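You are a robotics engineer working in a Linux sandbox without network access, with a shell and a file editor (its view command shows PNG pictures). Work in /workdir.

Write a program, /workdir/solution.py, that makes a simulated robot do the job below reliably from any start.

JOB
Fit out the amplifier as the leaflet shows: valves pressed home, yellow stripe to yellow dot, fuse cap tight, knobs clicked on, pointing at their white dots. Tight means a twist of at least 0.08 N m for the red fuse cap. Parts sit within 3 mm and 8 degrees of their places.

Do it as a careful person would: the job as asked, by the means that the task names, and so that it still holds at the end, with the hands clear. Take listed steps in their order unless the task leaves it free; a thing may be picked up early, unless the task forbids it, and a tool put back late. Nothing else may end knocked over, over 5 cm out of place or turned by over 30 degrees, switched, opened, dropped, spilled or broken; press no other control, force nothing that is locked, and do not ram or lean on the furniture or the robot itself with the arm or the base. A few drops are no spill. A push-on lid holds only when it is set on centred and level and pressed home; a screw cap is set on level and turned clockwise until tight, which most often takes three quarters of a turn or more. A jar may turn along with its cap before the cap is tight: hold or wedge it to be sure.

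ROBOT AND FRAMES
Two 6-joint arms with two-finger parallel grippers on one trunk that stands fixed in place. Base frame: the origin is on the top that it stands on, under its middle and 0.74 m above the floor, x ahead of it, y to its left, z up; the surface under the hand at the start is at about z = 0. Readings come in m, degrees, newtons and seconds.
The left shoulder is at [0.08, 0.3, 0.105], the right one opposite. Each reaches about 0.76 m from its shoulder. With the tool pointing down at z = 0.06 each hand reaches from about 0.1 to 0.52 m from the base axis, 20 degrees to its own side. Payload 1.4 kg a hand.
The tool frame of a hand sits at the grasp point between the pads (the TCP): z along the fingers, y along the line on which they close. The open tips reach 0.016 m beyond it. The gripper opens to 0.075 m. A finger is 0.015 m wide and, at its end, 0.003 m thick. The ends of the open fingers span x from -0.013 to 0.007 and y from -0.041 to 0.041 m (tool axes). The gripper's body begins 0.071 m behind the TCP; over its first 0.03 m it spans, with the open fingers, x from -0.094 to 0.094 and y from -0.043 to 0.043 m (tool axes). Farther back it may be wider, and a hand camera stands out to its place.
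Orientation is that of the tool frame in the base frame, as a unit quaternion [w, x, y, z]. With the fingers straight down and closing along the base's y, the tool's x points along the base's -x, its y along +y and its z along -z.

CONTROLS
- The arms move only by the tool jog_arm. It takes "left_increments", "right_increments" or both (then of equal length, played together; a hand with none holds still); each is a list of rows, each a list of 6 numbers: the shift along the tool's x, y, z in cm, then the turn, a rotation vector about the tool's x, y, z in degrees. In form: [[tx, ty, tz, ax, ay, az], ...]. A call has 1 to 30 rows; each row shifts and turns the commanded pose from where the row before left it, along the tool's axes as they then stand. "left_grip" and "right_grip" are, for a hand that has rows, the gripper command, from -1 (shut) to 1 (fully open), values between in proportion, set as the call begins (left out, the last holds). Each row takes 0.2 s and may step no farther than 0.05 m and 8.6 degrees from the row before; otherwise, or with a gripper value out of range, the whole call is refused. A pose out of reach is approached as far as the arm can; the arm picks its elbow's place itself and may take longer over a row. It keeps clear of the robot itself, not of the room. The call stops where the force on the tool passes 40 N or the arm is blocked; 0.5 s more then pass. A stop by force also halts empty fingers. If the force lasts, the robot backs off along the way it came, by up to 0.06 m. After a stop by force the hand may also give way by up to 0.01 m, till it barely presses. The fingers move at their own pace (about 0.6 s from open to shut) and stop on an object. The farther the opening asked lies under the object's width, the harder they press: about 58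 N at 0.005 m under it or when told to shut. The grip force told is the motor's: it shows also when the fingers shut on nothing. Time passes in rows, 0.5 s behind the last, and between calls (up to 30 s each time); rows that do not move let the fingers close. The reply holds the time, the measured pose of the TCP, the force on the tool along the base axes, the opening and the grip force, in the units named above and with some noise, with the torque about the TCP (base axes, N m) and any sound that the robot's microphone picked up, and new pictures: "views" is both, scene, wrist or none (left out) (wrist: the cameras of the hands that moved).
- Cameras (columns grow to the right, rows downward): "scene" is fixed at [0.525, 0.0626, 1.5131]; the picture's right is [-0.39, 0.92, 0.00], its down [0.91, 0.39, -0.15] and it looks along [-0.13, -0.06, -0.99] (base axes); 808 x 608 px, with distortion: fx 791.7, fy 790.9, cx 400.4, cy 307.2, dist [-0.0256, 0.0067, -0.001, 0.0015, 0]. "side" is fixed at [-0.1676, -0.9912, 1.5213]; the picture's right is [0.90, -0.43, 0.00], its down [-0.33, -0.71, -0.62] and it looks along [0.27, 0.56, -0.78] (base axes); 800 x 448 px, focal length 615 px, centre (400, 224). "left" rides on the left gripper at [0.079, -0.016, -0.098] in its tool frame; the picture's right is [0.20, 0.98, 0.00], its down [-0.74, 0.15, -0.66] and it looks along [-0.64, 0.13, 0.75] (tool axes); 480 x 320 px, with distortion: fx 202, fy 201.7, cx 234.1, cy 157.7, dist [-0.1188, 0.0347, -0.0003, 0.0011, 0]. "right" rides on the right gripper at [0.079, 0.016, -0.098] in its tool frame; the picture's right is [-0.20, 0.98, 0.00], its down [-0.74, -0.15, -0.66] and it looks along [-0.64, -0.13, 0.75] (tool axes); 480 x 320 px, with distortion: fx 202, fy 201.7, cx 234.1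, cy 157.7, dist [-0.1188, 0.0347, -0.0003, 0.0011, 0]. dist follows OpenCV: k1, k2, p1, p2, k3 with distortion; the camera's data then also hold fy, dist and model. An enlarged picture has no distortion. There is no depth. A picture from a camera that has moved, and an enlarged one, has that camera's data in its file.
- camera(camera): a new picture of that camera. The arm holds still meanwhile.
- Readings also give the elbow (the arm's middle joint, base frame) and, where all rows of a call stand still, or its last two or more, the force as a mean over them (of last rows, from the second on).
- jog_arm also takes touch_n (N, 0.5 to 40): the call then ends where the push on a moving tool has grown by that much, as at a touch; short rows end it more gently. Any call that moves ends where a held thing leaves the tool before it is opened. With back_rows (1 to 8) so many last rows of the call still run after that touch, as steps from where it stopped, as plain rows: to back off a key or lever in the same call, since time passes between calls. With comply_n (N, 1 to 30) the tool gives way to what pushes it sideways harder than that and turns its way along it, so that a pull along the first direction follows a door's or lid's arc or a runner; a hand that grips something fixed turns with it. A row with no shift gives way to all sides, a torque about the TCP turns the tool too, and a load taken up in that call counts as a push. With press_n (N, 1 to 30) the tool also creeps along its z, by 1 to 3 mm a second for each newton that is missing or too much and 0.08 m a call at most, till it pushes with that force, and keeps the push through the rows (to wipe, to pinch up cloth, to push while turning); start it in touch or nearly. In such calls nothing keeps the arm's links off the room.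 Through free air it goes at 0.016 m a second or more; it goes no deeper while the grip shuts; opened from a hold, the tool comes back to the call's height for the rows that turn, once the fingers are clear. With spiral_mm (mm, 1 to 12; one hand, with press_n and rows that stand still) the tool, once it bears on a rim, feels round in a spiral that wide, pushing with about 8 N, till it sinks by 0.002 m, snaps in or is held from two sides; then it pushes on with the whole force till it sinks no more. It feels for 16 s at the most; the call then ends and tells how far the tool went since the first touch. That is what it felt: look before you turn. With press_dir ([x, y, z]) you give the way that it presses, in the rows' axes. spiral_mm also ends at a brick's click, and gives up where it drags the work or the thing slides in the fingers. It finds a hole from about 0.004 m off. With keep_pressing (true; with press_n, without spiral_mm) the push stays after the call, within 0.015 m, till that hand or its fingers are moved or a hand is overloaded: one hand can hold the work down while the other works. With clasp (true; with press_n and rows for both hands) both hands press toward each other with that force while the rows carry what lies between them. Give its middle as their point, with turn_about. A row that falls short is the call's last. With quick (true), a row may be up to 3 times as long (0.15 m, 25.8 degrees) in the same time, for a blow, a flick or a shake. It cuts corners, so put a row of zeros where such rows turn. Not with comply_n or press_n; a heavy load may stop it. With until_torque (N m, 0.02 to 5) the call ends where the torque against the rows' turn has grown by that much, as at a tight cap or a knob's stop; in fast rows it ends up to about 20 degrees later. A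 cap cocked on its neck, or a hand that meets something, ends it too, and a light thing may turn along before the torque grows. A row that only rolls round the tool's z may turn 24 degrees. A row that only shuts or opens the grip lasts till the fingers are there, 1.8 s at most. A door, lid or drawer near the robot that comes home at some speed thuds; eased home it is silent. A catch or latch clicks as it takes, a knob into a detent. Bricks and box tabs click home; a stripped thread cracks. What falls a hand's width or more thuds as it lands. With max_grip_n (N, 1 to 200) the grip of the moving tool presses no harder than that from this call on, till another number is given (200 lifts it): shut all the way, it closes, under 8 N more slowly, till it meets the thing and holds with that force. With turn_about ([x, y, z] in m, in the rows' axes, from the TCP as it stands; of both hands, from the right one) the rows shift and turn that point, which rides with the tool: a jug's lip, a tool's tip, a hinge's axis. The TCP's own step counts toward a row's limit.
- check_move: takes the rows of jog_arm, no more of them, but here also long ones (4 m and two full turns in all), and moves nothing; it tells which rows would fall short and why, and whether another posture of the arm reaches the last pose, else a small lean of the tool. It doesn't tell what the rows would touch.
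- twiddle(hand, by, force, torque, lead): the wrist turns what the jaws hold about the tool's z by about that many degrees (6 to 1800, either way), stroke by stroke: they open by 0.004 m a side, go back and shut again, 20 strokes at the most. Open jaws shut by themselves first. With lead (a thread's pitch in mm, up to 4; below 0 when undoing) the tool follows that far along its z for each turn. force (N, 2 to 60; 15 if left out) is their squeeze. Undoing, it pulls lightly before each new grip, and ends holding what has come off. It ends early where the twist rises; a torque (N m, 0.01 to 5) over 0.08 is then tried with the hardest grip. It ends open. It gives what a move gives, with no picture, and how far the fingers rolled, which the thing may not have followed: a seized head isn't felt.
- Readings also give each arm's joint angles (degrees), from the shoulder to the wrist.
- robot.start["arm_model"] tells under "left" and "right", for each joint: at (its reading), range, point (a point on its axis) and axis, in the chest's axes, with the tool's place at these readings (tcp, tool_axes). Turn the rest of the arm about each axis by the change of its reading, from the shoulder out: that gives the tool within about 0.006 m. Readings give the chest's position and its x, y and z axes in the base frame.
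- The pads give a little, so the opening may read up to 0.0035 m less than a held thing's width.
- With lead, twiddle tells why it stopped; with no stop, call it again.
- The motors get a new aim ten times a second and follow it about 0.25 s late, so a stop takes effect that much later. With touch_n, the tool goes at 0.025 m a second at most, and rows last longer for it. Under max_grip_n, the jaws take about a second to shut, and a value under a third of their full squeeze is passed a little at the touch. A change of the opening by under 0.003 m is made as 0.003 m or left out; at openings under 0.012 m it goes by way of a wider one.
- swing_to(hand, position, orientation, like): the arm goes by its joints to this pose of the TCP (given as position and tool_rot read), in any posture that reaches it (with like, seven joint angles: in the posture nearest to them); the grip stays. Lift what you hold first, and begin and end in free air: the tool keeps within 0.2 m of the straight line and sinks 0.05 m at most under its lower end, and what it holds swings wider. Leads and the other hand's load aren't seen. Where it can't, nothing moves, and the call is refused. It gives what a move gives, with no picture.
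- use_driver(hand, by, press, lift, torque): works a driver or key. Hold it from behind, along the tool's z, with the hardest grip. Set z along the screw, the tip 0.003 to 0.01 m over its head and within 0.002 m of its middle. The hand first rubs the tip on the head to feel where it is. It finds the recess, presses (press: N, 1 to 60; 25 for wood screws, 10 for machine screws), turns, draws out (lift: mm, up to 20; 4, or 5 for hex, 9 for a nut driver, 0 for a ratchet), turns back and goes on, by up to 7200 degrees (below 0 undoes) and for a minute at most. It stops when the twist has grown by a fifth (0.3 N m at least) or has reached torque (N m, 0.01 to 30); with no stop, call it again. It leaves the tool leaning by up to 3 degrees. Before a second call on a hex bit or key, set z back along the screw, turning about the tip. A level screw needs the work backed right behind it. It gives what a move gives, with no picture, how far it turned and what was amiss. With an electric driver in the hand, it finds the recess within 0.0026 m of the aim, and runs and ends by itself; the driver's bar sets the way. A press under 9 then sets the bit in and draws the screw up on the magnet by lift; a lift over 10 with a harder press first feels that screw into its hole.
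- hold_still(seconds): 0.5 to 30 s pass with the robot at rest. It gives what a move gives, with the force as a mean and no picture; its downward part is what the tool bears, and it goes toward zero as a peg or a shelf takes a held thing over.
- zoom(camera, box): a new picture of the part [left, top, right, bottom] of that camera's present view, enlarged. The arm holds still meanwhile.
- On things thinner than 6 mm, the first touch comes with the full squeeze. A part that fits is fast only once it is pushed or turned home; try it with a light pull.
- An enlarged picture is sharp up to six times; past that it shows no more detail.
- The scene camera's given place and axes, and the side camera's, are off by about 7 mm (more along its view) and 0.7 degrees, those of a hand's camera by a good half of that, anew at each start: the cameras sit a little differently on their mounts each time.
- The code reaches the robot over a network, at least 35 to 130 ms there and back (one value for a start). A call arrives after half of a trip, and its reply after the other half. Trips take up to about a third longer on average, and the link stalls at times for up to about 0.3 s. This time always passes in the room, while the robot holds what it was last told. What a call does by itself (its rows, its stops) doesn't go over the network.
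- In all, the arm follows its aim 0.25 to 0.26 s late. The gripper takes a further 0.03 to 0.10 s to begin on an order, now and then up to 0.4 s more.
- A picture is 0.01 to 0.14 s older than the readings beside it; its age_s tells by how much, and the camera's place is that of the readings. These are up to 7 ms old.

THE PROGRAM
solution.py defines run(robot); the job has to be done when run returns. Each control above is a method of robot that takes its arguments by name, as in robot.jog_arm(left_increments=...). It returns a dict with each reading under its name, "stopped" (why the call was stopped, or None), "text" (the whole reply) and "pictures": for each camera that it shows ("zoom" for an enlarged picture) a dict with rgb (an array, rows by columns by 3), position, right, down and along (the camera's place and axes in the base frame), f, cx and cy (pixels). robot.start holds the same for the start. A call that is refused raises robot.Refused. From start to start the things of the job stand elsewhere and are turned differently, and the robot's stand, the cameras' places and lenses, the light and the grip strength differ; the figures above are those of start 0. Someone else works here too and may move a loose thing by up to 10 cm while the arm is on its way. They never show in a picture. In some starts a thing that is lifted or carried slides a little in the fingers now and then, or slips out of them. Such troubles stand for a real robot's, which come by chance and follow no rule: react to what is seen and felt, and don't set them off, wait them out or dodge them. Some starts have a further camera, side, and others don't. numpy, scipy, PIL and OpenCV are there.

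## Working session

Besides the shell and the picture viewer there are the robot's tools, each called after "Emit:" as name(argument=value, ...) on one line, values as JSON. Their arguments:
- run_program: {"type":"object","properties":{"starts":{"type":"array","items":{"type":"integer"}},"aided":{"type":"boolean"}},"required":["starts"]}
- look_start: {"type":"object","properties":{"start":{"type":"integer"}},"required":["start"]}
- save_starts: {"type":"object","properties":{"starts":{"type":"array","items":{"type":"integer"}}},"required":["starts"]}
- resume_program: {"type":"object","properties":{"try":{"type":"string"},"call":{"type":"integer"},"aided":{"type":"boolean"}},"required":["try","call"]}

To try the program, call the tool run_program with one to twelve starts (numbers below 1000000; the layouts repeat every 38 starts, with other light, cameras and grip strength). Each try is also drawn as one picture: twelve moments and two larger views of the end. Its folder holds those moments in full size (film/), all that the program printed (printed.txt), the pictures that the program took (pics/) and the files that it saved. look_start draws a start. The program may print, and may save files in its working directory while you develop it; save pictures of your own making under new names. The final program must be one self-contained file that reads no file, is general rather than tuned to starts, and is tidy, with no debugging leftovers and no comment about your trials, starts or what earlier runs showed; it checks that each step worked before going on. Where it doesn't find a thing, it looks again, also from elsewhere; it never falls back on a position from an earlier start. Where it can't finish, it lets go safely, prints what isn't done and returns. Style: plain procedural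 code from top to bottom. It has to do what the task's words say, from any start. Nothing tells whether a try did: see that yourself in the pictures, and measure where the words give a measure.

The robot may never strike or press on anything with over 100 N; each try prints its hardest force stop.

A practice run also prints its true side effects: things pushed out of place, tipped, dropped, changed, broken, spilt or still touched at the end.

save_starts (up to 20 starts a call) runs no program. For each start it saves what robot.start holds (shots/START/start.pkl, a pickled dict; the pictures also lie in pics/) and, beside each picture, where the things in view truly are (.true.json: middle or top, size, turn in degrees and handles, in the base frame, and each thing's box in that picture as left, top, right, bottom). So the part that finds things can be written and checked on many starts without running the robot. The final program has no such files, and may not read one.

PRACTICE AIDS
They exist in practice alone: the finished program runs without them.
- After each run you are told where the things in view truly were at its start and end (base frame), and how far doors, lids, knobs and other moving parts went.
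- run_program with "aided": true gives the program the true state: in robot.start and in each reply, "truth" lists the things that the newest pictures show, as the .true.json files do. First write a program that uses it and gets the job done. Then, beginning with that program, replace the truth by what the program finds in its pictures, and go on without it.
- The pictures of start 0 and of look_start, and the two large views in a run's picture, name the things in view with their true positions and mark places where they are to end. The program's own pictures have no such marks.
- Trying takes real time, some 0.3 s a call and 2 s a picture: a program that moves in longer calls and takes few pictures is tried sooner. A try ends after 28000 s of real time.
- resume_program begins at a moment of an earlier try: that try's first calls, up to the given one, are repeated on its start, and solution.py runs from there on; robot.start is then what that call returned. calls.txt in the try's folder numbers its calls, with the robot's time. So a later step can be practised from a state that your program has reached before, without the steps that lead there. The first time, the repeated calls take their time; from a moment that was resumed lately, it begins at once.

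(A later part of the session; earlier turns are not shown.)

View /workdir/runs/049_start230/film.png

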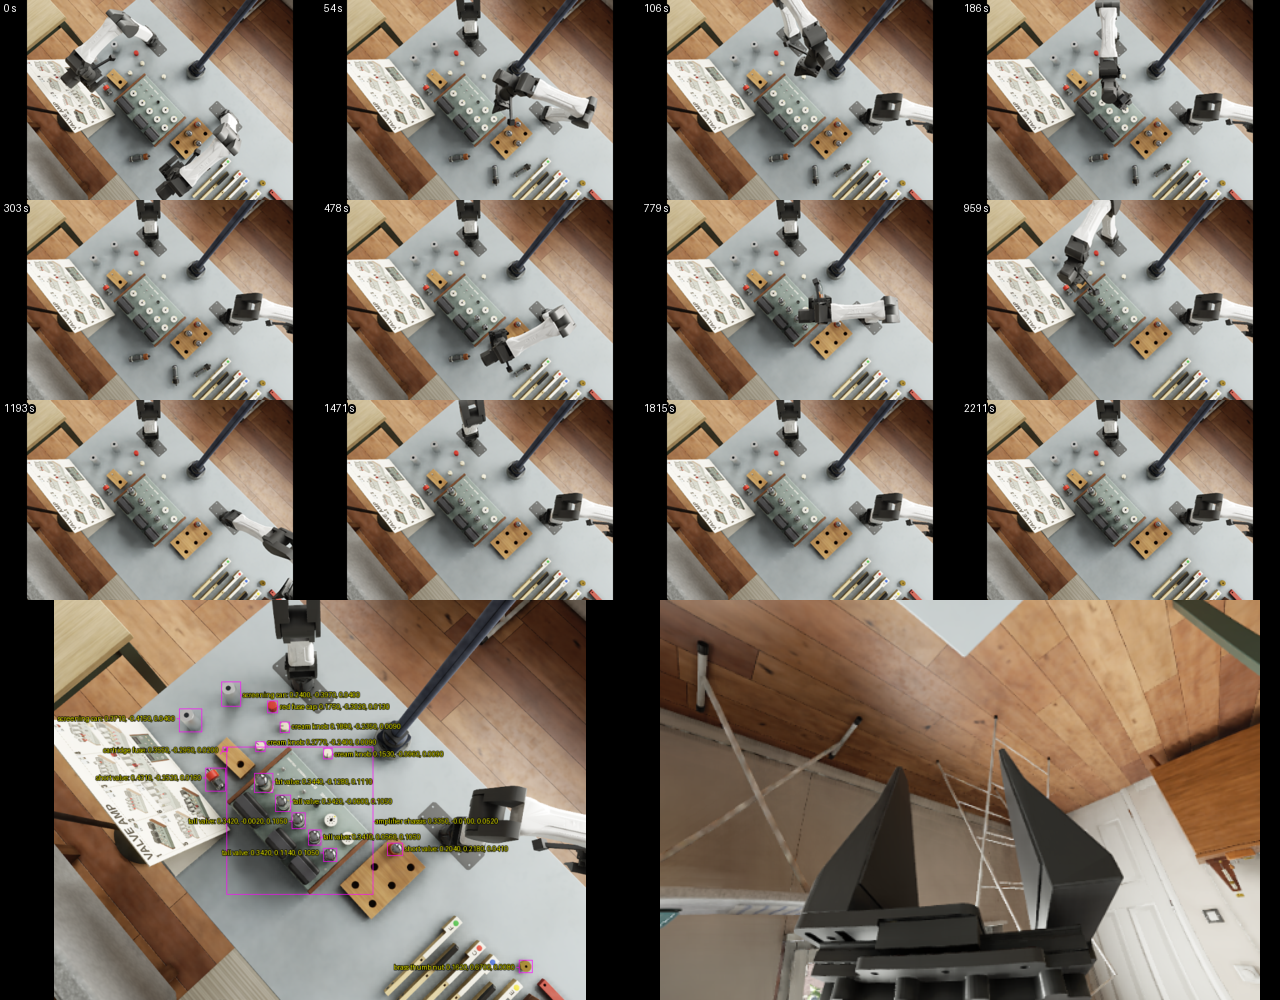

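View /workdir/runs/049_start265/film.png

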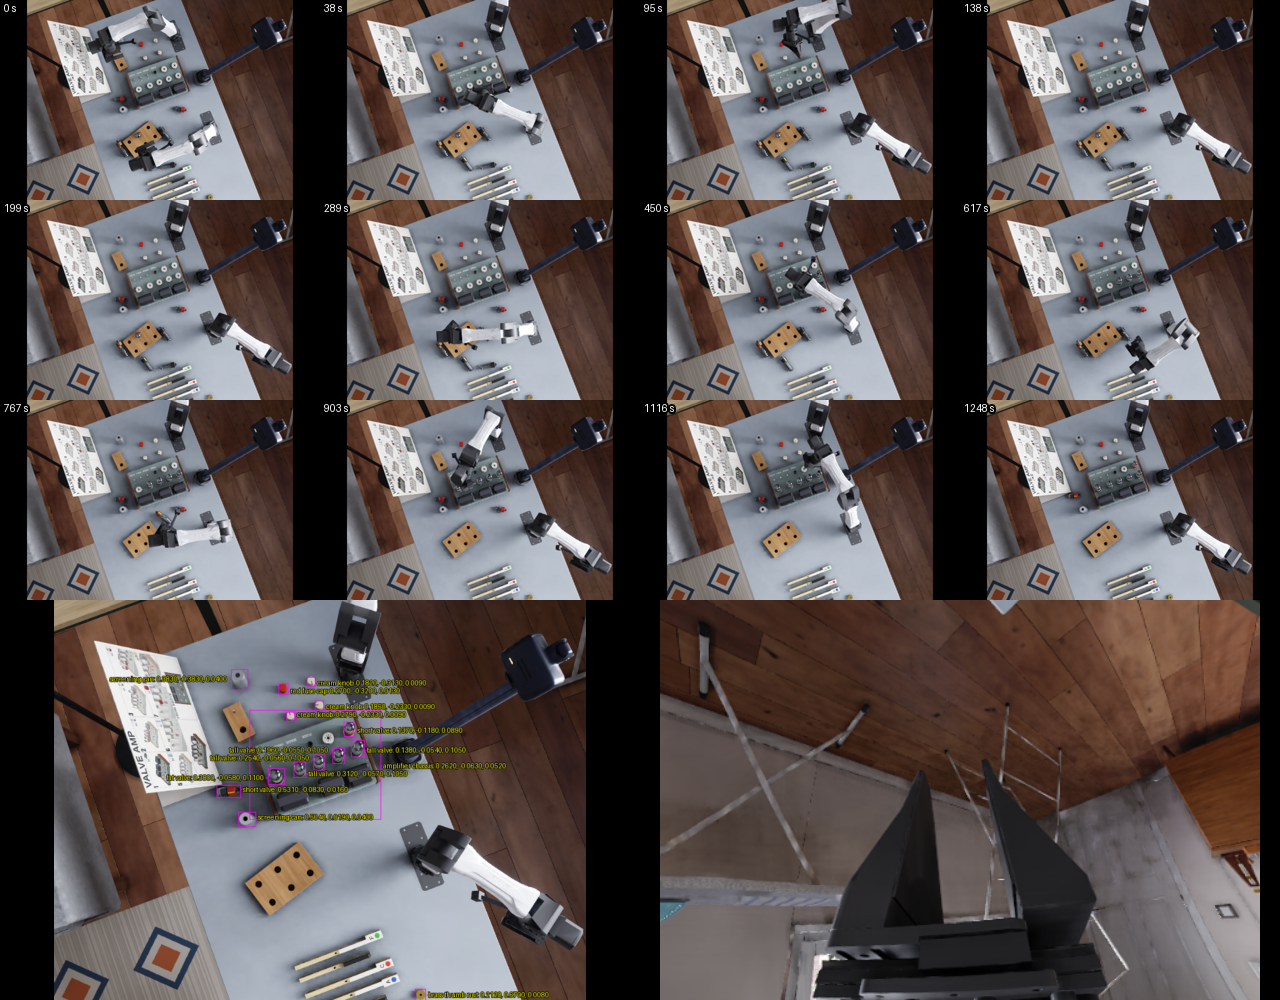

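```bash
cd /workdir; cat src/i_handling.py | grep -v '# dev$'
```

```text
# ---------------------------------------------------------------- taking and leaving parts

def held_pose(hand):
    return tool(hand) @ S.arm[hand].hold


def uphill(hand):
    """The turn about the tool's y axis that brings its z axis nearest to straight up."""
    return np.arctan2(*tool(hand)[2, [0, 2]])


def fit_hold(hand, view):
    """The held part's pose in a picture, and whether it has slid.

    The picture tells little of depth, so the part stays as it was gripped unless it has plainly sunk or swung.
    """
    arm, kind, frame = S.arm[hand], S.arm[hand].held.kind, tool_at(hand, view.joints)

    def fit(upward, drop, pivot, doubts):
        level = turn(1, upward)
        slide = level @ shift(-drop * MM * UP) @ turn(1, pivot * DEG) @ inverse(level)
        start = thing(kind, frame @ slide @ arm.gripped)
        return fit_outline(start, [view], frame @ level, np.repeat([MM, DEG], 3) * doubts, solid_things(arm.held))

    stood = lean(turn(1, -arm.upward) @ arm.gripped) < 20 * DEG
    firm, score = fit(arm.upward, 0, 0, (1.2, 0.7, 0.05, 1, 0.7 if stood else 2, 1))
    options = [(score, firm)]
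    hidden = gap(toward_eye(view, corners(arm.held)), 0.0, solid_things(arm.held), -1.0, 0.0) < -MM
    if hidden.mean() < 0.3 and kind != "fuse":  # a finger's edge may pass for a fuse
        for upward, drop in lattice((arm.upward, uphill(hand)), np.arange(4, 0.3 * HEIGHT[kind] / MM, 7)):
            pose, found = fit(upward, drop, 0, (1, 0.7, 2.5, 1, 1.5, 1))
            far = length((pose - firm)[:3, 3]) > min(4 * MM, HEIGHT[kind] / 7)
            options.append((found / (1.1 if kind in VALVES else 1.2) * (far and found > 0.45), pose))
        for pivot in (0,) if max(found for found, _ in options) > 0.55 else (0, -20, 20, -40, 40):
            pose, found = fit(arm.upward, 0, pivot, (4, 0.7, 4, 1, 9, 1))
            options.append((found / (1.3 if kind in VALVES else 1.55) * (found > 0.45), pose))
    best = np.argmax([found for found, _ in options])
    return options[best][1], best > 0


def measure_hold(hand):
    """Look how the part sits in the fingers."""
    arm, item = S.arm[hand], S.arm[hand].held
    if not holds(hand, arm.route.width - 3 * MM):
        raise Setback(f"the {NAMES[item.kind]} has slipped from the fingers")
    item.pose = held_pose(hand)
    view = look(hand, around(corners(item), 0.014))
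    frame, (item.pose, has_slid) = tool_at(hand, view.joints), fit_hold(hand, view)
    if item.kind in MARKED:
        before, known = item.pose, item.kind == "knob" and item.mark == "exact"
        measure_spin(item, view)
        change = heading(inverse(before) @ item.pose)
        if known and abs(change) < 8 * DEG:  # a pointer shows less well in the hand than on the table
            item.pose = before @ turn(2, 0.35 * change)
    arm.hold = inverse(frame) @ item.pose
    arm.gripped = arm.hold if has_slid else arm.gripped @ turn(2, heading(inverse(arm.gripped) @ arm.hold))


def holds(hand, width):
    """Whether the fingers stand as far apart as something of this width would keep them."""
    return S.arm[hand].opening > max(width - 7 * MM, 2 * MM)


def reach_for(hand, item, grip, opening):
    """Bring the open fingers round a part, after a last look at it."""
    park(OTHER[hand])
    if opening < S.arm[hand].asked:
        set_jaws(hand, opening)
    S.shunned.append(item.pose @ grip)  # till it has worked
    travel(hand, nearest_joints(hand, backed_off(hand, item.kind, item.pose, grip)))
    set_jaws(hand, opening)
    expected, view = middle(item), close_look(hand, item)
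    score = refit(item, [view], 1 * MM, slack(item))
    trial = stand_in(item)
    if score < 0.55 and (wider := settle(trial, [view], 1.5 * MM, slack(item))) > score + 0.08:
        item.pose, score = trial.pose, wider
    if score < 0.3 or length(middle(item) - expected) > 8 * MM:
        raise Setback(f"the {NAMES[item.kind]} is not where it was")
    ready, grasp = backed_off(hand, item.kind, item.pose, grip), item.pose @ grip
    for pose in [ready] + list(between(ready, grasp, 0.02)):
        glide(hand, pose)
        miss = steer(hand, pose, FINGERTIP / 2, 1 * MM)
        if miss > 3 * MM:
            raise Setback(f"something is in the fingers' way, {miss / MM:.0f} mm off")
    S.shunned.pop()


def shut(hand, item, width):
    """Close the fingers on a part and check that they hold it."""
    arm, opening = S.arm[hand], S.arm[hand].asked
    set_jaws(hand, 0.0, SQUEEZE[item.kind])
    send(hand, [arm.aim] * 2)
    if not holds(hand, width) or arm.opening > width + 4 * MM:
        if arm.opening < 2 * MM and not tipped(item.pose):
            refute(item)
        S.shunned.append(tool(hand))
        set_jaws(hand, opening)
        raise Setback(f"the fingers did not close on the {NAMES[item.kind]}")


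def pick_up(route):
    hand, item, arm = route.hand, route.item, S.arm[route.hand]
    item.checked = False
    reach_for(hand, item, route.grip, route.opening)
    if item.kind == "fuse" and tipped(item.pose):  # so thin that the fingertips have to touch down beside it
        bias = arm.aim - joints_for(hand, tool(hand))[0]
        send(hand, [bearing(hand, lifted(tool(hand), -3 * MM), FINGERTIP, 1) + bias] * 3, 0.12)
    shut(hand, item, route.width)
    if item.mark == "exact" and lean(item.pose) > 1:  # closing fingers may roll a lying valve
        item.mark = "rough"
    arm.held, arm.hold, item.checked = item, inverse(route.grip), True
    arm.hold[[0, 2], 3] = (inverse(tool(hand)) @ item.pose)[[0, 2], 3]
    arm.gripped, arm.upward = arm.hold, uphill(hand)
    arm.refuge, arm.route = lifted(tool(hand), 0.022), route
    glide(hand, arm.refuge)
    measure_hold(hand)


def drag(route):
    """Rest the fingertips on a lying part and draw it over the table."""
    hand, item, arm = route.hand, route.item, S.arm[route.hand]
    item.checked, item.drags = False, item.drags + 1
    reach_for(hand, item, inverse(item.pose) @ lifted(item.pose @ route.grip, 5 * MM), route.opening)
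    start, item.mark = item.pose @ route.grip, "unseen"
    bias = arm.aim - joints_for(hand, lifted(start, 5 * MM))[0]
    arm.refuge, lead = None, np.zeros(3)
    for part in [*np.linspace(0, 1, int(length(route.move) / 0.02) + 2), 1, 1]:
        wanted = shift(part * route.move) @ start
        send(hand, [bearing(hand, shift(lead - 2 * MM * UP) @ wanted, FINGERTIP, 5) + bias] * 2, 0.12)
        behind = carry(wanted, FINGERTIP) - carry(tool(hand), FINGERTIP)
        if behind[2] > 8 * MM:  # the fingertips have slid off
            break
        lead = lead + 0.7 * behind * [1, 1, 0]
        lead = unit(lead) * min(length(lead), 0.025)
    item.pose = shift((tool(hand) - start)[:3, 3] * [1, 1, 0]) @ item.pose
    relax(hand)
    set_jaws(hand, route.opening + 6 * MM)
    glide(hand, lifted(tool(hand), 0.012))
    S.shunned.append(start)  # in case that the part has not come along


def hover(hand, pose):
    """Bring the held part to a pose, and note how far the joints' aim has to lead them for that."""
    arm, target = S.arm[hand], pose @ inverse(S.arm[hand].hold)
    glide(hand, target)
    steer(hand, target, arm.hold[:3, 3])
    arm.bias = arm.aim - joints_for(hand, target)[0]


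def aim_for(hand, pose, force=0.0):
    """The joint aim with which the held part, held up at a pose, presses down with a force."""
    arm = S.arm[hand]
    return bearing(hand, pose @ inverse(arm.hold), arm.hold[:3, 3], force) + arm.bias


def offset(hand, pose):
    return (held_pose(hand) - pose)[:3, 3]


def tap(hand, pose, depth, force, first=()):
    """Lower the held part from just over a pose to some depth under it, adding a light force."""
    steps = ((4 * MM, 0), (4 * MM, 0), (-depth / 2, 0), (-depth, force), (-depth, force))
    send(hand, [*first] + [aim_for(hand, lifted(pose, height), push) for height, push in steps], 0.12)


def feel_height(hand, goal, ledge):
    """Touch down beside the way in to learn how low the held part truly hangs.

    The picture of the hold leaves its depth in doubt, so most of a small error lies along the line of sight.
    A large one means that the part has sunk in the fingers.
    """
    arm = S.arm[hand]
    beside = shift(-(11 if arm.held.kind == "cap" else 8) * MM * S.chassis.pose[:3, 1]) @ lifted(goal, ledge)
    hover(hand, lifted(beside, 6 * MM))
    for lower in (0.0, 4 * MM, 8 * MM):
        tap(hand, lifted(beside, -lower), 3 * MM, 4)
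        error = offset(hand, beside)[2] + 0.5 * MM
        if error > -4 * MM - lower:
            break
    else:
        raise Setback(f"the {NAMES[arm.held.kind]} does not touch down")
    ray, small = unit(held_pose(hand)[:3, 3] - camera_pose(hand)[:3, 3]), abs(error) < 4 * MM
    change = -error * np.r_[small * ray[:2] * ray[2] / (ray[2] ** 2 + 0.3), 1]
    send(hand, [aim_for(hand, lifted(beside, error + 5 * MM))] * 3, 0.12)
    arm.gripped = arm.hold = shift(change @ tool(hand)[:3, :3]) @ (arm.hold if small else arm.gripped)
    arm.upward = uphill(hand)
    if not small:
        measure_hold(hand)


def seek(hand, goal, ledge, play):
    """Tap round about, at the likeliest place first, till the held part sinks past a ledge.

    Returns the goal, moved sideways to where the part went in.  A part with much `play` is lowered deep but
    without force, as force makes the arm give way sideways where nothing holds it.
    """
    depth, force = (3 * MM, 4) if play < 2 * MM else (7.5 * MM, 0)
    hover(hand, lifted(goal, ledge + 4 * MM))
    places = lattice(*[np.arange(-14, 15) * play / 3] * 2, [0])
    odds = (1 + (0.6 * length(places) / play) ** 2) ** -2.5
    near = np.exp(-(length(places[:, None] - places) / play) ** 4)
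    drift, aims = np.zeros(3), []
    for _ in range(20):
        target = places[(near @ odds).argmax()]
        tap(hand, shift(target - drift) @ lifted(goal, ledge), depth, force, aims)
        reached = offset(hand, goal) * [1, 1, 0]
        if 1.5 * MM < ledge - offset(hand, goal)[2] <= 3 * MM:  # half way in, held back by friction
            sink(hand, shift(reached) @ goal, ledge - depth - MM, 2 * force or 2)
        if ledge - offset(hand, goal)[2] > 3 * MM:
            return shift(reached if force else target) @ goal
        drift += 0.4 * (reached - target)
        odds *= 1 - 0.8 * np.exp(-(length(places - reached) / play) ** 4)
        aims = [aim_for(hand, shift(reached) @ lifted(goal, ledge + 5 * MM))]
    send(hand, aims, 0.12)
    raise Setback(f"the {NAMES[S.arm[hand].held.kind]} does not go in")


def sink(hand, goal, height, force):
    """Press the held part lightly toward a height over its goal; returns the height that it gets to."""
    send(hand, [aim_for(hand, lifted(goal, height), force)] * 2, 0.12)
    return offset(hand, goal)[2]


def relax(hand):
    send(hand, [S.arm[hand].joints] * 2, 0.3)


def can_turn(hand, pose):
    """Whether the arm has room to turn the held part to this pose."""
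    arm = S.arm[hand]
    joints, room = joints_for(hand, pose @ inverse(arm.hold))
    return (room > DEG and abs(joints[4]) < 84 * DEG
            and clearance(hand, joints[None], finger_balls(arm.opening), obstacles(hand))[0] > 0)


def find_key(hand, goal):
    """Turn a valve to and fro till the key of its spigot drops into the slot; returns the goal as then turned."""
    for angle in (0, 8, -8, -16, 16, 24, -24, -32, 32):
        tried = goal @ turn(2, angle * DEG)
        if (not angle or can_turn(hand, tried)) and sink(hand, tried, 5 * MM, 9) < 6.8 * MM:
            return tried
    S.arm[hand].held.mark = "unseen"
    raise Setback("the valve's key does not find its slot")


def centre_key(hand, goal):
    """Turn a valve lightly within its key's play; if the slot stops it early, returns the goal in the slot's middle."""
    angles = [angle for angle in (11, -11, 18, -18, 25, -25) if can_turn(hand, goal @ turn(2, angle * DEG))]
    for angle in angles[:2] if angles[:2] == [11, -11] else angles:
        tried, way = goal @ turn(2, angle * DEG), np.sign(angle)
        sink(hand, tried, 5 * MM, 3)
        lag = way * heading(inverse(held_pose(hand)) @ tried)
        if lag > 1.7 * DEG:
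            middle_of_slot = tried @ turn(2, -way * (lag + KEY_PLAY))
            return middle_of_slot if can_turn(hand, middle_of_slot) else goal
    return goal


def press_home(hand, goal):
    """Give a valve or a knob a firm push, harder if need be, till it snaps home."""
    free = sink(hand, goal, 5 * MM * (S.arm[hand].held.kind in VALVES), 9)
    for force in (20, 25, 30, 35):
        light, firm = (aim_for(hand, lifted(goal, offset(hand, goal)[2]), push) for push in (9, force))
        with suppress(Setback):  # the robot may end a hard push by itself
            send(hand, [light, firm, firm, firm, light])
        relax(hand)
        if S.clicked or offset(hand, goal)[2] < free - 3 * MM:
            return
    raise Setback(f"the {NAMES[S.arm[hand].held.kind]} does not snap home")


def let_go(hand, opening, pose):
    """Open the fingers and draw them off the part, which stays at a pose."""
    arm, item = S.arm[hand], S.arm[hand].held
    relax(hand)
    set_jaws(hand, opening)
    arm.refuge = backed_off(hand, item.kind, held_pose(hand), inverse(arm.hold))
    arm.held, item.pose = None, pose
    glide(hand, arm.refuge)


def carry_over(hand, pose, height):
    """Take the held part to some height over a pose; returns whether it is then still held as was thought."""
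    arm = S.arm[hand]
    travel(hand, nearest_joints(hand, lifted(pose, height) @ inverse(arm.hold)))
    before = arm.hold
    measure_hold(hand)
    change = to_vector(arm.hold @ inverse(before))
    return length(change[:3]) < 5 * MM and length(change[3:]) < 6 * DEG


def set_aside(hand, pose, opening, regardless):
    """Leave the held part in a hole of a block or on the table; if `regardless`, even where it stops short."""
    item, block = S.arm[hand].held, in_block(S.arm[hand].held.kind, pose)
    if block:
        trial, view = stand_in(block), look(hand)
        score = refit(trial, [view], 1.5 * MM)
        if score < 0.18 and colour_match(block, [view]) < 0.25:
            raise Setback(f"the {block.kind} is not where it was")
        if score > 0.4:
            pose, block.pose = trial.pose @ inverse(block.pose) @ pose, trial.pose
        pose = seek(hand, pose, 13.5 * MM, 3 * MM)
    else:
        hover(hand, lifted(pose, 5 * MM))
    if sink(hand, pose, 0.0, 2.5) > 11 * MM and not regardless:
        raise Setback(f"the {NAMES[item.kind]} does not go down")
    item.checked = item.kind in VALVES and item.mark == "exact" and lean(pose) < 1 and not regardless
    let_go(hand, opening, shift(offset(hand, pose) * [1, 1, 0]) @ pose)
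    if item.kind in BORES:
        way, tilt = np.arctan2(*pose[1::-1, 2]), round(lean(pose) / (90 * DEG)) * 90 * DEG
        item.pose, item.mark = shift(middle(item) * [1, 1, 0]) @ turn(2, way) @ resting(item.kind, tilt), "unseen"


def insert(hand, seat, opening):
    """Fit the held part into its seat, let go, and check that it is there."""
    item, goal = S.arm[hand].held, seat
    ledges, S.clicked = np.array(LEDGES[item.kind]) * MM, False
    if item.kind not in ("can", "fuse"):
        feel_height(hand, seat, ledges[0])
    if item.kind in ("cap", "can"):  # it passes the fuse or the glass with room to spare
        hover(hand, lifted(seat, ledges[0] + 4 * MM))
        ledges = ledges[1:]
    for ledge in ledges:
        goal = seek(hand, goal, ledge, (2 if item.kind == "can" else 1.5) * MM)
    if item.kind in VALVES:
        goal = centre_key(hand, find_key(hand, goal))
    elif all(sink(hand, goal, -3 * MM, force) > 0.55 * ledges[-1] for force in (0, 3)):
        raise Setback(f"the {NAMES[item.kind]} does not go down")
    if item.kind in MARKED:
        press_home(hand, goal)
    seat, item.home = lifted(seat, -4 * MM * (item.kind == "fuse")), True
    let_go(hand, opening, seat)
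    view = close_look(hand, item)
    score = refit(item, [view], (1.2 if item.kind in VALVES else 0.7) * MM, 2 * MM)
    if item.kind == "knob":
        measure_spin(item, view)
    error = to_vector(inverse(seat) @ item.pose)
    if score < 0.4 or abs(error[2]) > 3 * MM or abs(error[5]) > 5 * DEG:
        item.pose = seat
        score = inspect(item, 2 * MM)
        error = to_vector(inverse(seat) @ item.pose)
    if score < 0.25 or abs(error[2]) > 4 * MM or (item.kind == "knob" and abs(error[5]) > 6 * DEG):
        item.home = item.checked = False
        raise Setback(f"the {NAMES[item.kind]} is not in its seat")
    item.pose = seat


def put_down(route):
    """Leave the held part in its seat if this grip allows, else where a better grip can be had."""
    route.tries += 1
    pose, seated = choose_place(route)
    if route.direct and not seated:
        S.shunned.append(route.seat @ route.grip)
        route.direct = False
    S.shunned.append(pose @ inverse(S.arm[route.hand].hold))
    if not carry_over(route.hand, pose, (LEDGES[route.item.kind][0] + 7 if seated else 20) * MM):
        route.tries -= 0.75  # the place is chosen anew
    elif seated:
        insert(route.hand, pose, route.width + 8 * MM)
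    else:
        set_aside(route.hand, pose, route.width + 8 * MM, route.tries > 3)
    S.shunned.pop()


def stroke_for(cap):
    """The hand and the longest run of grips through which it can turn the cap clockwise."""
    grips, width, _ = grip_families("cap")[0]
    lowest_place, strokes = lifted(cap.pose, HOLDER_TOP - 7 * MM - THREAD - cap.pose[2, 3]), []
    for hand in SIDE:
        costs = grip_costs(hand, cap, lowest_place, grips, THREAD, width + 9 * MM)
        for tilt, first in np.ndindex(grips.shape[1], STEPS):
            azimuths = (first - np.arange(16)) % STEPS
            along = costs[azimuths, tilt]
            for count in range(3, np.isfinite(np.cumsum(along)).sum() + 1):
                merit = np.log(count - 1.5) - 0.3 * along[:count].max() - 2 * grips[0, tilt, 2, 2]
                strokes.append((merit, hand, grips[azimuths[:count], tilt]))
    if not strokes:
        raise Setback("there is no room to turn the fuse cap")
    return max(strokes, key=lambda stroke: stroke[0])[1:]


def twist(hand, poses):
    """Turn the gripped cap through these tool poses; returns how far the hand lags and which torque it meets."""
    try:
        send(hand, [bearing(hand, pose, FINGERTIP / 2, 2) for pose in [*poses, poses[-1]]], 0.7)
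    except Setback:
        return np.array([np.pi, 0.0])
    return np.array([to_vector(tool(hand) @ inverse(poses[-1]))[5], S.reply[hand + "_torque"][2]])


def screw_on(cap):
    """Turn the cap, stroke by stroke, till it has stood against the fingers' twist in three grips running."""
    hand, grips = stroke_for(cap)
    width, seat = GRIPS["cap"][0][2] * MM, S.chassis.pose @ shift(HOLDER - 7 * MM * UP)
    reach_for(hand, cap, grips[0], width + 9 * MM)
    place, turned, stands, readings = cap.pose, 0, 0, [np.zeros(2)] * 3
    while stands < 3 and turned < 1800:
        poses = lifted(place, seat[2, 3] - place[2, 3] - min((turned + 60) / 360 * LEAD, THREAD)) @ grips
        steer(hand, poses[0], FINGERTIP / 2, 1 * MM)
        shut(hand, cap, width)
        for steps in np.array_split(np.arange(1, len(grips)), (len(grips) + 2) // 4):
            readings.append(twist(hand, poses[steps]))
            stands = (stands + 1) * (readings[-1] - np.percentile(readings, 35, 0) > [1 * DEG, 0.13]).any()
            turned += 10 * len(steps)
            if stands:
                break
        set_jaws(hand, width + 9 * MM)
        send(hand, joints_for(hand, poses[[*range(steps[-1], 0, -2), 0, 0]])[0], 0.8)
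    glide(hand, backed_off(hand, "cap", place, grips[0]))
    cap.pose, view = lifted(place, seat[2, 3] - place[2, 3] - THREAD), close_look(hand, cap)
    refit(cap, [view], 0.7 * MM, 2 * MM)
    if stands < 3 or cap.pose[2, 3] > seat[2, 3] - THREAD / 2:
        raise Setback("the fuse cap is not tight")
    S.tight = True
```

```bash
cd /workdir; cat src/h_survey.py src/g_planning.py | grep -v '# dev$'
```

```text
# ---------------------------------------------------------------- taking stock

PARTS = [kind for kind in STOCK if kind not in HOLES]
BELIEF = dict.fromkeys(PARTS, 0.36) | {"can": 0.45, "tall": 0.38}  # the least score of a part that is truly there


def close_look(hand, item):
    return look(hand, around(corners(item), 8 * MM))


def forget(item):
    S.things, S.last_seen = [other for other in S.things if other is not item], item.pose[:3, 3]
    S.strayed.add(item.kind)


def refute(item):
    """Forget a thing that was never there, and do not find it there again."""
    S.things = [other for other in S.things if other is not item]
    S.ghosts.append(item)


def lookouts(target, distances, flattest):
    """A hand, the nearer if it can, and safe joint readings from which its camera sees a point."""
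    for count, farther, enough in ((6000, 0.0, 20), (30000, 0.08, 20), (30000, 0.16, 1)):
        for hand in nearer_first(target):
            balls, things = load_balls(hand), S.things + arm_things(OTHER[hand], parked(OTHER[hand]))
            choices = viewpoints(hand, target, (distances[0], distances[1] + farther), flattest, count, 20 * DEG)
            choices = choices[lowest(hand, choices, balls) > HEADROOM][:300]
            choices = choices[clearance(hand, choices, balls, things) > 0.03]
            if len(choices) >= enough:
                park(OTHER[hand])
                return hand, choices
    return None, None


def identify(item, views, height):
    """Fit a part to close views, as another kind of valve or the other way up if that suits them better."""
    trials, strayed = [stand_in(item)], item.kind in S.strayed and not item.home
    if item.kind in VALVES and not tipped(item.pose) and not item.home:
        trials = [stand_in(item, kind=kind) for kind in VALVES]
    elif item.kind == "can" and strayed:
        trials.append(stand_in(item, pose=reversed_pose("can", item.pose)))
    scores = [refit(trial, views, 2 * MM, height + slack(item) * (len(views) > 1)) for trial in trials]
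    item.kind, item.pose = trials[np.argmax(scores)].kind, trials[np.argmax(scores)].pose
    if (item.kind in BORES and strayed and turn_right_way(item, views)) or max(scores) <= 0.6:
        return settle(item, views, 2.5 * MM, height + slack(item))
    return max(scores)


def inspect(item, height=0.0):
    """Look at a part from side after side till its kind, pose and mark are known; forget it if it is not there.

    Returns how well the pictures agree with it.  A doubt of its `height` may be given.
    """
    lies = tipped(item.pose)
    hand, choices = lookouts(middle(item), (0.2, 0.32), (65 if lies or item.kind in VALVES else 45) * DEG)
    item.checked = True
    if not hand:
        return 0.0
    if lies and item.kind not in VALVES:  # its ends tell which way round it lies
        band = carry(item.pose, rings(1, [-8, HEIGHT[item.kind] / MM + 8]))
    else:
        band = carry(item.pose, rings(SOLIDS[item.kind][0][2] / MM + 2, [11 if item.kind in VALVES else 17], 24))
    rays = unit(hand_camera(hand, choices)[:, None, :3, 3] - band)
    steps = band[:, None] + rays[:, :, None] * np.geomspace(3 * MM, 0.12, 12)[:, None]
    shown = np.maximum((rays * unit(band - band.mean(0))).sum(-1), 0) ** 0.5
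    shown *= gap(steps, 0.0, solid_things(item), 0.0, 0.0) > -MM
    seen, views = np.zeros(len(band)), []
    while len(views) < 4:
        weights = np.r_[1 + 20 * (item.mark == "rough"), np.ones(len(band) - 1)]  # the stripe should be at the first
        best = (np.maximum(shown - seen, 0) @ weights - 0.7 * length(choices - S.arm[hand].aim)).argmax()
        seen = np.maximum(seen, shown[best])
        travel(hand, choices[best])
        views.append(look(hand, around(corners(item), 0.02)))
        score = identify(item, views, height)
        before = item.pose
        found = item.kind in MARKED and any([measure_spin(item, view) for view in views])
        steps = -round(heading(inverse(before) @ item.pose) / (15 * DEG))
        shown, seen = np.roll(shown, steps, 1), np.roll(seen, steps)
        to_see = shown[:, 0].max() > 0.6 > seen[0] if item.mark == "rough" else (shown - seen).max() > 0.5
        belief = 0.51 if lies and item.kind == "can" else BELIEF[item.kind]
        enough = len(views) > max(lies, score < 0.5, 2 * (belief - 0.05 < score < max(belief, 0.48)))
        if enough and (item.kind not in MARKED or item.mark == "exact" or not to_see or score < belief):
            break
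    if not found and (item.mark == "unseen" or seen[0] > 0.6):
        hidden = ndimage.gaussian_filter1d(seen, 3, mode="wrap").argmin()
        item.pose, item.mark = item.pose @ turn(2, hidden * 15 * DEG), "unseen"
    if score < belief and not item.home:
        refute(item)
    return score


def scan(views):
    """Add the missing things that these views show."""
    find(views, HOLES, 0.4)
    find(views, PARTS, 0.5)
    if any(map(missing, VALVES)):
        find_in_holes(views)
    find(views, PARTS, 0.38, odd=True)


def inspect_new():
    new = [item for item in S.things if item.kind in PARTS and not item.checked]
    for item in sorted(new, key=lambda item: -item.pose[1, 3]):
        inspect(item)


def overview(swing=125):
    """Take stock with the scene camera, the arms out of the way, and look closely at what is new; returns the view."""
    for hand in SIDE:
        park(hand, swing)
    views = [look("scene")]
    for hand in filter(lambda hand: S.arm[hand].held, SIDE):
        S.arm[hand].held.pose = held_pose(hand)
    for item in solid_things(*(arm.held for arm in S.arm.values())):
        if item.kind in STOCK and not item.home and in_sight(views[0], corners(item), solid_things(item)).mean() > 0.5:
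            trial = stand_in(item)
            score = refit(trial, [closer(views, item)], 1.5 * MM)
            if score < 0.3 or length(middle(trial) - middle(item)) > 6 * MM:
                forget(item)
    scan(views)
    if swing == 125:
        map_clutter(views[0])
    inspect_new()
    return views[0]


def survey(kinds):
    """Take stock; while things of these kinds are missing, look again from elsewhere."""
    view = overview()
    if any(map(missing, kinds)):
        overview(50)
    spots = lattice(np.arange(0.08, 0.66, 0.18), np.arange(-0.6, 0.65, 0.2), [0.02])
    things = solid_things() + fixed_things()
    hidden = np.array([1 - in_sight(view, spot + rings(60, [0]), things).mean() for spot in spots])
    for spot in [S.last_seen * [1, 1, 0.5], *spots[np.argsort(length(spots - S.last_seen) - 0.4 * hidden)]]:
        hand, choices = lookouts(spot, (0.3, 0.4), 45 * DEG) if any(map(missing, kinds)) else (None, None)
        if hand:
            travel(hand, choices[length(choices - S.arm[hand].aim).argmin()])
            scan([look(hand)])
            inspect_new()
    if any(map(missing, kinds)):
        S.ghosts, S.strayed = [], S.strayed | set(filter(missing, kinds))
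    map_clutter(view)


# ---------------------------------------------------------------- choosing grips and places

# Ways to grip each part: at which height, how far toward the fingertips, how wide it is there (mm), and a cost.
GRIPS = {"tall": [(38, 7, 29, 0), (52, 7, 29, 0), (66, 7, 29, 0), (52, 11.5, 29, 1), (11, 11.5, 32, 1)],
         "short": [(38, 7, 28, 0), (38, 11.5, 28, 1), (11, 11.5, 32, 1)],
         "fat": [(58, 5, 44, 0), (58, 11, 44, 1), (11, 11.5, 32, 1.5)],
         "can": [(52, 7, 39, 0), (67, 7, 39, 0), (14, 7, 39, 3)],
         "fuse": [(28, 11, 6, 0), (26, 16.5, 6, 8), (26, 19.5, 6, 8), (26, 21.5, 6, 8)],
         "cap": [(19, 9, 26, 0), (13, 11, 26, 3), (7, 9, 26, 3)],
         "knob": [(12, 9, 24, 0), (9, 12, 24, 3), (6, 9, 24, 3)]}
SQUEEZE = {"tall": 50, "short": 50, "fat": 50, "can": 11, "fuse": 18, "cap": 28, "knob": 50}  # N
# Leans in degrees at which a part may be let go on the table.  From a slant a knob or a cap settles on a face.
RELEASES = {"tall": (92,), "short": (97,), "fat": (98,), "can": (90,), "fuse": (90,),
            "cap": (103, 26), "knob": (103, 26)}
STEPS = 36
SPINS = np.arange(STEPS) * 2 * np.pi / STEPS
TILTS = np.array([0, 10, 20, 32, 45, 56, 67, 78, 90, 105, 120, 135, 148]) * DEG
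MARKED = VALVES + ("knob",)  # parts whose spin matters
# How far above its seat a part first touches the chassis, and where else it may catch on the way down (mm).
LEDGES = {"tall": (13,), "short": (13,), "fat": (13,), "can": (72, 35, 14), "fuse": (18,),
          "cap": (17, 7), "knob": (12,)}


def grip_families(kind):
    """For each way to grip a part: tool poses in its frame by azimuth and tilt, the width, and the cost."""
    families = []
    for height, depth, width, cost in GRIPS[kind]:
        grips = shift(height * MM * UP) @ turn(1, np.pi + np.r_[TILTS, -TILTS[1:]]) @ shift(-depth * MM * UP)
        balls = np.vstack([finger_balls((width + 1) * MM), body_balls("left")])
        grips = grips[(solid_distance(SOLIDS[kind], carry(grips, balls[:, :3])) > balls[:, 3]).all(1)]
        families.append((turn(2, SPINS)[:, None] @ grips, width * MM, cost))
    return families


def backed_off(hand, kind, poses, grips):
    """Tool poses from which open fingers slide straight onto a part; pitched outward where the wrist needs it."""
    down, across = np.maximum(-grips[..., 2, 2], 1e-3), np.maximum(length(grips[..., :2, 2]), 1e-3)
    over_top = (HEIGHT[kind] + 10 * MM + 6 * MM * across - carry(grips, FINGERTIP)[..., 2]) / down
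    distance = np.minimum(over_top, (GRIPS[kind][0][2] / 2 + 12) * MM / across + 10 * MM)
    plain = poses @ grips @ shift(np.multiply.outer(-distance, UP))
    tip = carry(plain, FINGERTIP)
    pivot = shift(tip) @ turn(2, np.arctan2(*(tip - shoulder(hand)).T[1::-1]).T)
    pitched = pivot @ turn(1, -12 * DEG) @ inverse(pivot) @ plain
    return np.where((joints_for(hand, plain)[1] > 5 * DEG)[..., None, None], plain, pitched)


def grip_costs(hand, item, poses, grips, rise, opening):
    """How awkward it is to take or leave a part at poses with grips; infinite where it cannot be done.

    The part has to `rise` straight up, and the fingers need room to stand at an `opening`.
    Grips that are only planned need more room, as they never come out quite so.
    """
    actual = item is S.arm[hand].held and grips.ndim == 2
    least_room, least_gap = (0.7 * DEG, 0.2 * MM) if actual else (2.5 * DEG, 1.2 * MM)
    poses, grips = np.broadcast_arrays(poses, grips)
    tools = poses @ grips
    costs, able = np.full(tools.shape[:-2], np.inf), nominal_joints(hand, tools)[1] & (tools[..., 2, 2] < 0.3)
    able &= (carry(tools, body_balls(hand)[:, :3])[..., 2] > 0.01).all(-1)
    tools, backed = tools[able], backed_off(hand, item.kind, poses[able], grips[able])
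    joints, room = joints_for(hand, np.stack([tools, backed, lifted(tools, rise)]))
    room = np.minimum(room, 82 * DEG - np.abs(joints[..., 4])).min(0)
    free = np.where((room > least_room) & (np.ptp(joints, axis=0).max(-1) < 50 * DEG), np.inf, 0.0)
    things = [other for other in S.things if other is not item] + arm_things(OTHER[hand], parked(OTHER[hand]))
    for along in (0.0, 1.0, 0.5):
        left = free > least_gap
        rows = joints[0][left] + along * (joints[1][left] - joints[0][left])
        gaps = clearance(hand, rows, finger_balls(opening), things, 0.012)
        free[left] = np.minimum(free[left], gaps - 3 * MM * along)
    found = np.maximum(1.5 - room / (7 * DEG), 0) ** 2 + np.maximum(1.6 - free / (5 * MM), 0) ** 2
    for rows in joints[:2, free > least_gap]:
        found[free > least_gap] += np.clip(2 - own_gap(hand, rows, finger_balls(opening)) / 0.015, 0, 2)
    for failed in S.shunned:
        apart = np.linalg.norm((tools - failed)[:, :3], axis=1) @ [0, 1, 2, 50]
        found += 4 * np.exp(-apart ** 2)
    costs[able] = np.where(free > least_gap, found, np.inf)
    return costs


def leaving_costs(hand, item, sites, grips, width):
    """Costs, by site, spin and grip, of setting a part down; the first site is its seat in the amplifier."""
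    tilt = np.arccos(np.clip(-grips[..., 2, 2], -1, 1))
    costs = []
    for number, site in enumerate(sites):
        poses = site @ turn(2, SPINS) if grips.ndim == 2 else site
        rise = (7 + LEDGES[item.kind][0]) * MM if number == 0 else 0.02
        slant = tilt / (30 * DEG) if number == 0 else tilt / (90 * DEG) * (lean(site) < 1)
        costs.append(grip_costs(hand, item, poses, grips, rise, width + 8 * MM) + slant ** 2)
    return np.array(costs)


def table_spots(item, count):
    """Free places on the table, spread out: for each hand in turn a roomy one near the amplifier."""
    spots = lattice(np.arange(0.1, 0.5, 0.02), np.arange(-0.54, 0.55, 0.02), [0])
    others = [other for other in S.things if other is not item] + fixed_things()
    room = gap(spots[:, None] + 0.02 * UP, 0.0, others, -1.0, 0.1) - HEIGHT[item.kind] / 2
    merit, chosen = 12 * np.minimum(room, 0.04) - length(spots - S.chassis.pose[:3, 3]) - np.abs(spots[:, 1]), []
    for hand in list(SIDE) * (count // 2):
        fit = (room > 0.022) & (np.abs(length((spots - shoulder(hand))[:, :2]) - 0.33) < 0.14)
        if fit.any():
            chosen.append(spots[fit][merit[fit].argmax()])
            room[length(spots - chosen[-1]) < 0.07] = 0
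    return chosen


def resting_sites(item, choice):
    """Poses in which a part may be set down on its way: none, upright ones, or also lying ones."""
    sites = []
    if choice > 0 and item.kind in VALVES:
        others = [other for other in solid_things(item) if other.kind not in HOLES]
        sites += [hole for hole in holes() if overlap("can", hole, others) < 0]
    elif choice > 0 and item.kind == "fuse":
        sites += [block.pose @ shift(FUSE_HOLE - 14 * MM * UP) for block in S.things if block.kind == "small block"]
    elif choice > 0:
        sites += [shift(spot) for spot in table_spots(item, 6)]
    if choice > 1:
        sites += [shift(spot + 2 * MM * UP) @ turn(2, angle) @ resting(item.kind, tilt * DEG)
                  for spot in table_spots(item, 6) for angle in SPINS[::6] for tilt in RELEASES[item.kind]]
    return sites


def prospects(item, seat, choice):
    """Sites for a part, and the costs of the rest of its way: from each site and spin, and from each grip.

    A valve is seated only once its stripe has shown plainly, in the hand or standing in a block, and any other
    part only once it has stood upright.  So the costs by hand and grip come twice: sure of the part, and unsure.
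    """
    sites, families = [seat] + resting_sites(item, choice), grip_families(item.kind)
    costs = np.concatenate([np.stack([leaving_costs(hand, item, sites, grips, width) + cost / 2 for hand in SIDE], 1)
                            for grips, width, cost in families], -1).astype(np.float32)
    doubled = np.concatenate([costs, costs], 2)
    spun = [doubled[:, :, k:k + STEPS] for k in range(STEPS)]  # spin, site, hand, azimuth, tilt
    remaining = np.full((len(sites), STEPS), np.inf, np.float32)
    remaining[0, :1 if item.kind in MARKED else STEPS] = 0
    seating = np.min([some[0] + rest for some, rest in zip(spun, remaining[0])], 0)
    cameras = carry(np.concatenate([grips for grips, _, _ in families], 1), S.arm["left"].mount[:3, 3] * [1, 0, 1])
    in_hand = (unit(cameras - np.array([16, 0, 11]) * MM)[..., 0] > 0.33) & (item.kind in VALVES)
    toward = [unit(shoulder(nearer_first(site[:3, 3])[0]) - site[:3, 3]) for site in sites]
    on_site = np.array([(((site @ turn(2, SPINS))[:, :3, 0] @ way > 0.3) | (item.kind not in VALVES)) & (lean(site) < 1)
                        for site, way in zip(sites, toward)])
    for _ in range(5):
        detour = np.min([(some[1:] + rest[1:, None, None, None]).min(0, initial=np.inf)
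                         for some, rest in zip(spun, remaining.T)], 0)
        sure = np.minimum(detour, seating)
        unsure = np.where(in_hand, sure, detour)
        for spin, some in enumerate(spun):
            onward = np.where(on_site[1:, spin, None, None, None], sure, unsure)
            remaining[1:, spin] = 3 + (some[1:] + onward).min((1, 2, 3))
    return SimpleNamespace(sites=sites, remaining=remaining, seating=seating, sure=sure, unsure=unsure)


def nearer_first(point):
    return sorted(SIDE, key=lambda hand: length(point - shoulder(hand)))


PLAYS = (7 * MM, 3.5 * MM)  # room on either side between the open fingers and a part


def taking_costs(item, pose):
    """Costs, by play, hand, azimuth and tilt, of taking a part up from a pose."""
    families = grip_families(item.kind)
    return np.array([[np.hstack([grip_costs(hand, item, pose, grips, 0.022, width + 2 * play) + cost / 2
                                 for grips, width, cost in families]) + (play < 5 * MM) for hand in SIDE]
                     for play in PLAYS])


def plan(item, seat):
    """The first grip on the cheapest way to a part's seat, with set-downs and new grips where needed."""
    taking = taking_costs(item, item.pose)
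    known = lean(item.pose) < 1 and (item.mark == "exact" or item.kind not in VALVES)
    if not np.isfinite(taking).any():
        return None
    for choice in range(3):
        ahead = prospects(item, seat, choice)
        total = taking + np.minimum(ahead.sure if known else ahead.unsure, 60)  # with no way in sight, move it anyhow
        if total.min() < taking.min() + 4 + 7 * choice:
            break
    play, hand, azimuth, tilt = best = np.unravel_index(total.argmin(), total.shape)
    grip, width = [(grip, width) for grips, width, _ in grip_families(item.kind) for grip in grips[azimuth]][tilt]
    return SimpleNamespace(cost=total.min(), item=item, hand=list(SIDE)[hand], grip=grip, width=width, seat=seat,
                           opening=width + 2 * PLAYS[play], fallen=item.kind not in VALVES and not known, tries=0,
                           direct=known and ahead.seating[best[1:]] <= ahead.sure[best[1:]])


def cradles(item):
    """Tool poses, in a lying part's frame, in which half open fingertips rest on it; with the opening and a cost."""
    for height, width in sorted({(height * MM, width * MM) for height, _, width, _ in GRIPS[item.kind]}):
        for part, cost in ((0.75, 0.0), (0.5, 1.0)):
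            roll, slant, flip = lattice(np.arange(-30, 31, 10) * DEG, np.arange(-60, 61, 15) * DEG, (0, np.pi)).T
            outward = np.sqrt(1 - part ** 2) * width / 2 + 6 * MM * np.abs(np.sin(slant))
            tips = np.outer(outward, [1, 0, 0]) + height * UP
            grips = (turn(2, np.arctan2(*item.pose[2, 1::-1]) + roll) @ shift(tips) @ turn(1, slant - np.pi / 2)
                     @ turn(2, flip) @ shift(-FINGERTIP))
            yield grips, part * width, cost + (roll / (25 * DEG)) ** 2 + (slant / (60 * DEG)) ** 2


def plan_drag(item):
    """A way to drag a lying part over the table to where the fingers get round it."""
    balls, others = part_balls(item.kind), [other for other in S.things if other is not item] + fixed_things()
    directions = turn(2, SPINS + heading(item.pose @ turn(1, -np.pi / 2)))[:, None, :3, 0]
    moves = np.arange(0, 0.14, 0.012)[:, None] * directions
    poses = shift(moves) @ item.pose
    room = gap(carry(poses, balls[:, :3]), balls[:, 3], others, -1.0)
    ways = np.where(np.minimum.accumulate(room, 1) > min(room[0, 0], 2 * MM) - 2 * MM, length(moves) / 0.04, np.inf)
    options = []
    for hand in SIDE:
        for grips, opening, extra in cradles(item):
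            costs = grip_costs(hand, item, item.pose, grips, 0.01, opening) + extra
            options += [(costs[k], hand, grips[k], opening, extra[k]) for k in np.flatnonzero(costs < np.inf)]
    options = sorted(options, key=lambda option: option[0])[:12]
    if not options:
        return None
    along = np.array([np.maximum.accumulate(grip_costs(hand, item, poses, grip, 0.01, opening), 1) + more
                      for _, hand, grip, opening, more in options])
    totals, tried = along.min(0) + ways + np.maximum(3 - room / (8 * MM), 0) ** 2, []
    totals[:, :2] = np.inf
    while np.isfinite(totals).any() and len(tried) < 10:
        way, step = np.unravel_index(totals.argmin(), totals.shape)
        tried.append((totals[way, step] + 2 * min(taking_costs(item, poses[way, step]).min(), 15), way, step))
        totals[length(moves - moves[way, step]) < 0.02] = np.inf
    if not tried:
        return None
    cost, way, step = min(tried)
    _, hand, grip, opening, _ = options[along[:, way, step].argmin()]
    return SimpleNamespace(cost=cost, item=item, hand=hand, grip=grip, opening=opening, move=moves[way, step])


def choose_place(route):
    """The best pose in which to leave the part as it is now held, and whether that is its seat.

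    After two failures the seat is left for another grip, after three only the table will do.
    """
    item, grip = route.item, inverse(S.arm[route.hand].hold)
    unready = route.tries > 2 or route.fallen or (item.kind in MARKED and item.mark != "exact")
    for choice in range(3):
        ahead = prospects(item, route.seat, choice)
        sites, remaining = ahead.sites, ahead.remaining
        remaining[1:] = np.minimum(remaining[1:], 99)
        remaining[0] += np.inf if unready else 0
        remaining[[route.tries > 3 and in_block(item.kind, site) is not None for site in sites]] = np.inf
        total = leaving_costs(route.hand, item, sites, grip, route.width) + remaining
        site, spin = np.unravel_index(total.argmin(), total.shape)
        if total.min() < (4 + 7 * choice if choice < 2 else np.inf):
            return sites[site] @ turn(2, SPINS[spin]), site == 0
    return any_place(route), False


def any_place(route):
    """A pose in which to leave a part low over the table, leaning as it now hangs in the fingers."""
    hand, item, arm = route.hand, route.item, S.arm[route.hand]
    pose = tool(hand) @ arm.hold
    pose = shift([-pose[0, 3], -pose[1, 3], 3 * MM - lowest(hand, arm.joints, load_balls(hand))]) @ pose
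    poses = np.concatenate([shift(spot) @ turn(2, SPINS) @ pose for spot in table_spots(item, 20)])
    costs = grip_costs(hand, item, poses, inverse(arm.hold), 0.02, route.width + 8 * MM)
    if not np.isfinite(costs).any():
        raise Setback(f"there is no place for the {NAMES[item.kind]}")
    route.tries = max(route.tries, 4)
    return poses[costs.argmin()]


def in_block(kind, pose):
    """The block in which a part at this pose stands, if any."""
    blocks = [item for item in S.things if item.kind in HOLES]
    return next((block for block in blocks if overlap(kind, lifted(pose, -0.02), [block]) > 0), None)


NAMES = {"tall": "tall valve", "short": "short valve", "fat": "fat valve", "can": "screening can", "fuse": "fuse",
         "cap": "fuse cap", "knob": "knob"}


def seats():
    """The parts' kinds and seats, in the chassis frame, in the order of the leaflet's steps."""
    valves = zip(["tall"] * 4 + ["fat"] + ["short"] * 2, shift(SOCKETS) @ turn(2, -np.pi / 2))
    cans = [("can", shift([x, y, PLATE])) for x, y, _ in SOCKETS[5:]]
    fuse = [("fuse", shift(HOLDER - 18 * MM * UP)), ("cap", shift(HOLDER - 7 * MM * UP))]
    knobs = [("knob", shift(shaft - 12 * MM * UP) @ turn(2, np.pi / 2)) for shaft in SHAFTS]
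    return list(valves) + cans + fuse + knobs
```

```bash
cd /workdir; awk '$2>=815 && $2<=960' runs/049_start230/calls.txt | cut -c1-210 | awk '{print}' | tail -95; ls runs/049_start230/pics | wc -l; ls runs/049_start230/pics | sed -n 1,8p
```

```text
484 843.2 s jog_arm
485 844.3 s jog_arm
486 845.5 s jog_arm
487 846.5 s jog_arm
488 847.5 s jog_arm
489 847.6 s zoom
490 852.1 s jog_arm
491 852.2 s zoom
492 853.6 s jog_arm
493 854.6 s jog_arm
494 856.6 s jog_arm
495 858.4 s jog_arm
496 859.2 s jog_arm
497 860.0 s jog_arm
498 860.7 s jog_arm
499 861.5 s jog_arm
500 862.3 s jog_arm
501 863.1 s jog_arm
502 865.1 s jog_arm
503 866.3 s jog_arm
504 867.5 s jog_arm
505 870.9 s jog_arm
506 876.6 s jog_arm
507 880.0 s jog_arm
508 881.6 s jog_arm
509 882.8 s jog_arm
510 884.4 s jog_arm
511 885.4 s jog_arm
512 886.4 s jog_arm
513 887.4 s jog_arm
514 889.1 s jog_arm
515 889.2 s zoom
516 891.1 s jog_arm
517 891.2 s zoom
518 896.5 s jog_arm
519 896.6 s zoom
520 896.7 s zoom
521 896.9 s zoom
522 897.1 s zoom
523 897.3 s zoom
524 897.5 s zoom
525 897.6 s zoom
526 897.8 s zoom
527 898.2 s zoom
528 905.0 s jog_arm
529 907.8 s jog_arm
530 907.9 s zoom
531 908.0 s zoom
532 908.1 s zoom
533 908.3 s zoom
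534 908.5 s zoom
535 908.7 s zoom
536 908.8 s zoom
537 909.0 s zoom
538 909.4 s zoom
539 910.9 s zoom
540 911.2 s zoom
541 916.2 s jog_arm
542 918.5 s jog_arm
543 918.6 s zoom
544 919.5 s zoom
545 919.7 s zoom
546 920.0 s zoom
547 920.1 s zoom
548 921.0 s zoom
549 921.1 s zoom
550 923.5 s zoom
551 923.6 s zoom
552 928.0 s jog_arm
553 932.4 s jog_arm
554 932.5 s zoom
555 932.8 s zoom
556 933.4 s zoom
557 934.3 s zoom
558 934.4 s zoom
559 934.6 s zoom
560 934.7 s zoom
561 939.2 s jog_arm
562 944.0 s jog_arm
563 944.1 s zoom
564 948.3 s jog_arm
565 948.4 s zoom
566 951.0 s jog_arm
567 951.1 s zoom
568 951.4 s zoom
569 951.5 s zoom
570 952.6 s zoom
571 952.7 s zoom
572 954.2 s zoom
573 955.8 s jog_arm
574 955.8 s zoom
575 956.3 s zoom
576 956.5 s zoom
577 957.5 s zoom
578 959.2 s zoom
1666
000_left.json
000_left.png
000_right.json
000_right.png
000_scene.json
000_scene.png
000_side.json
000_side.png
```

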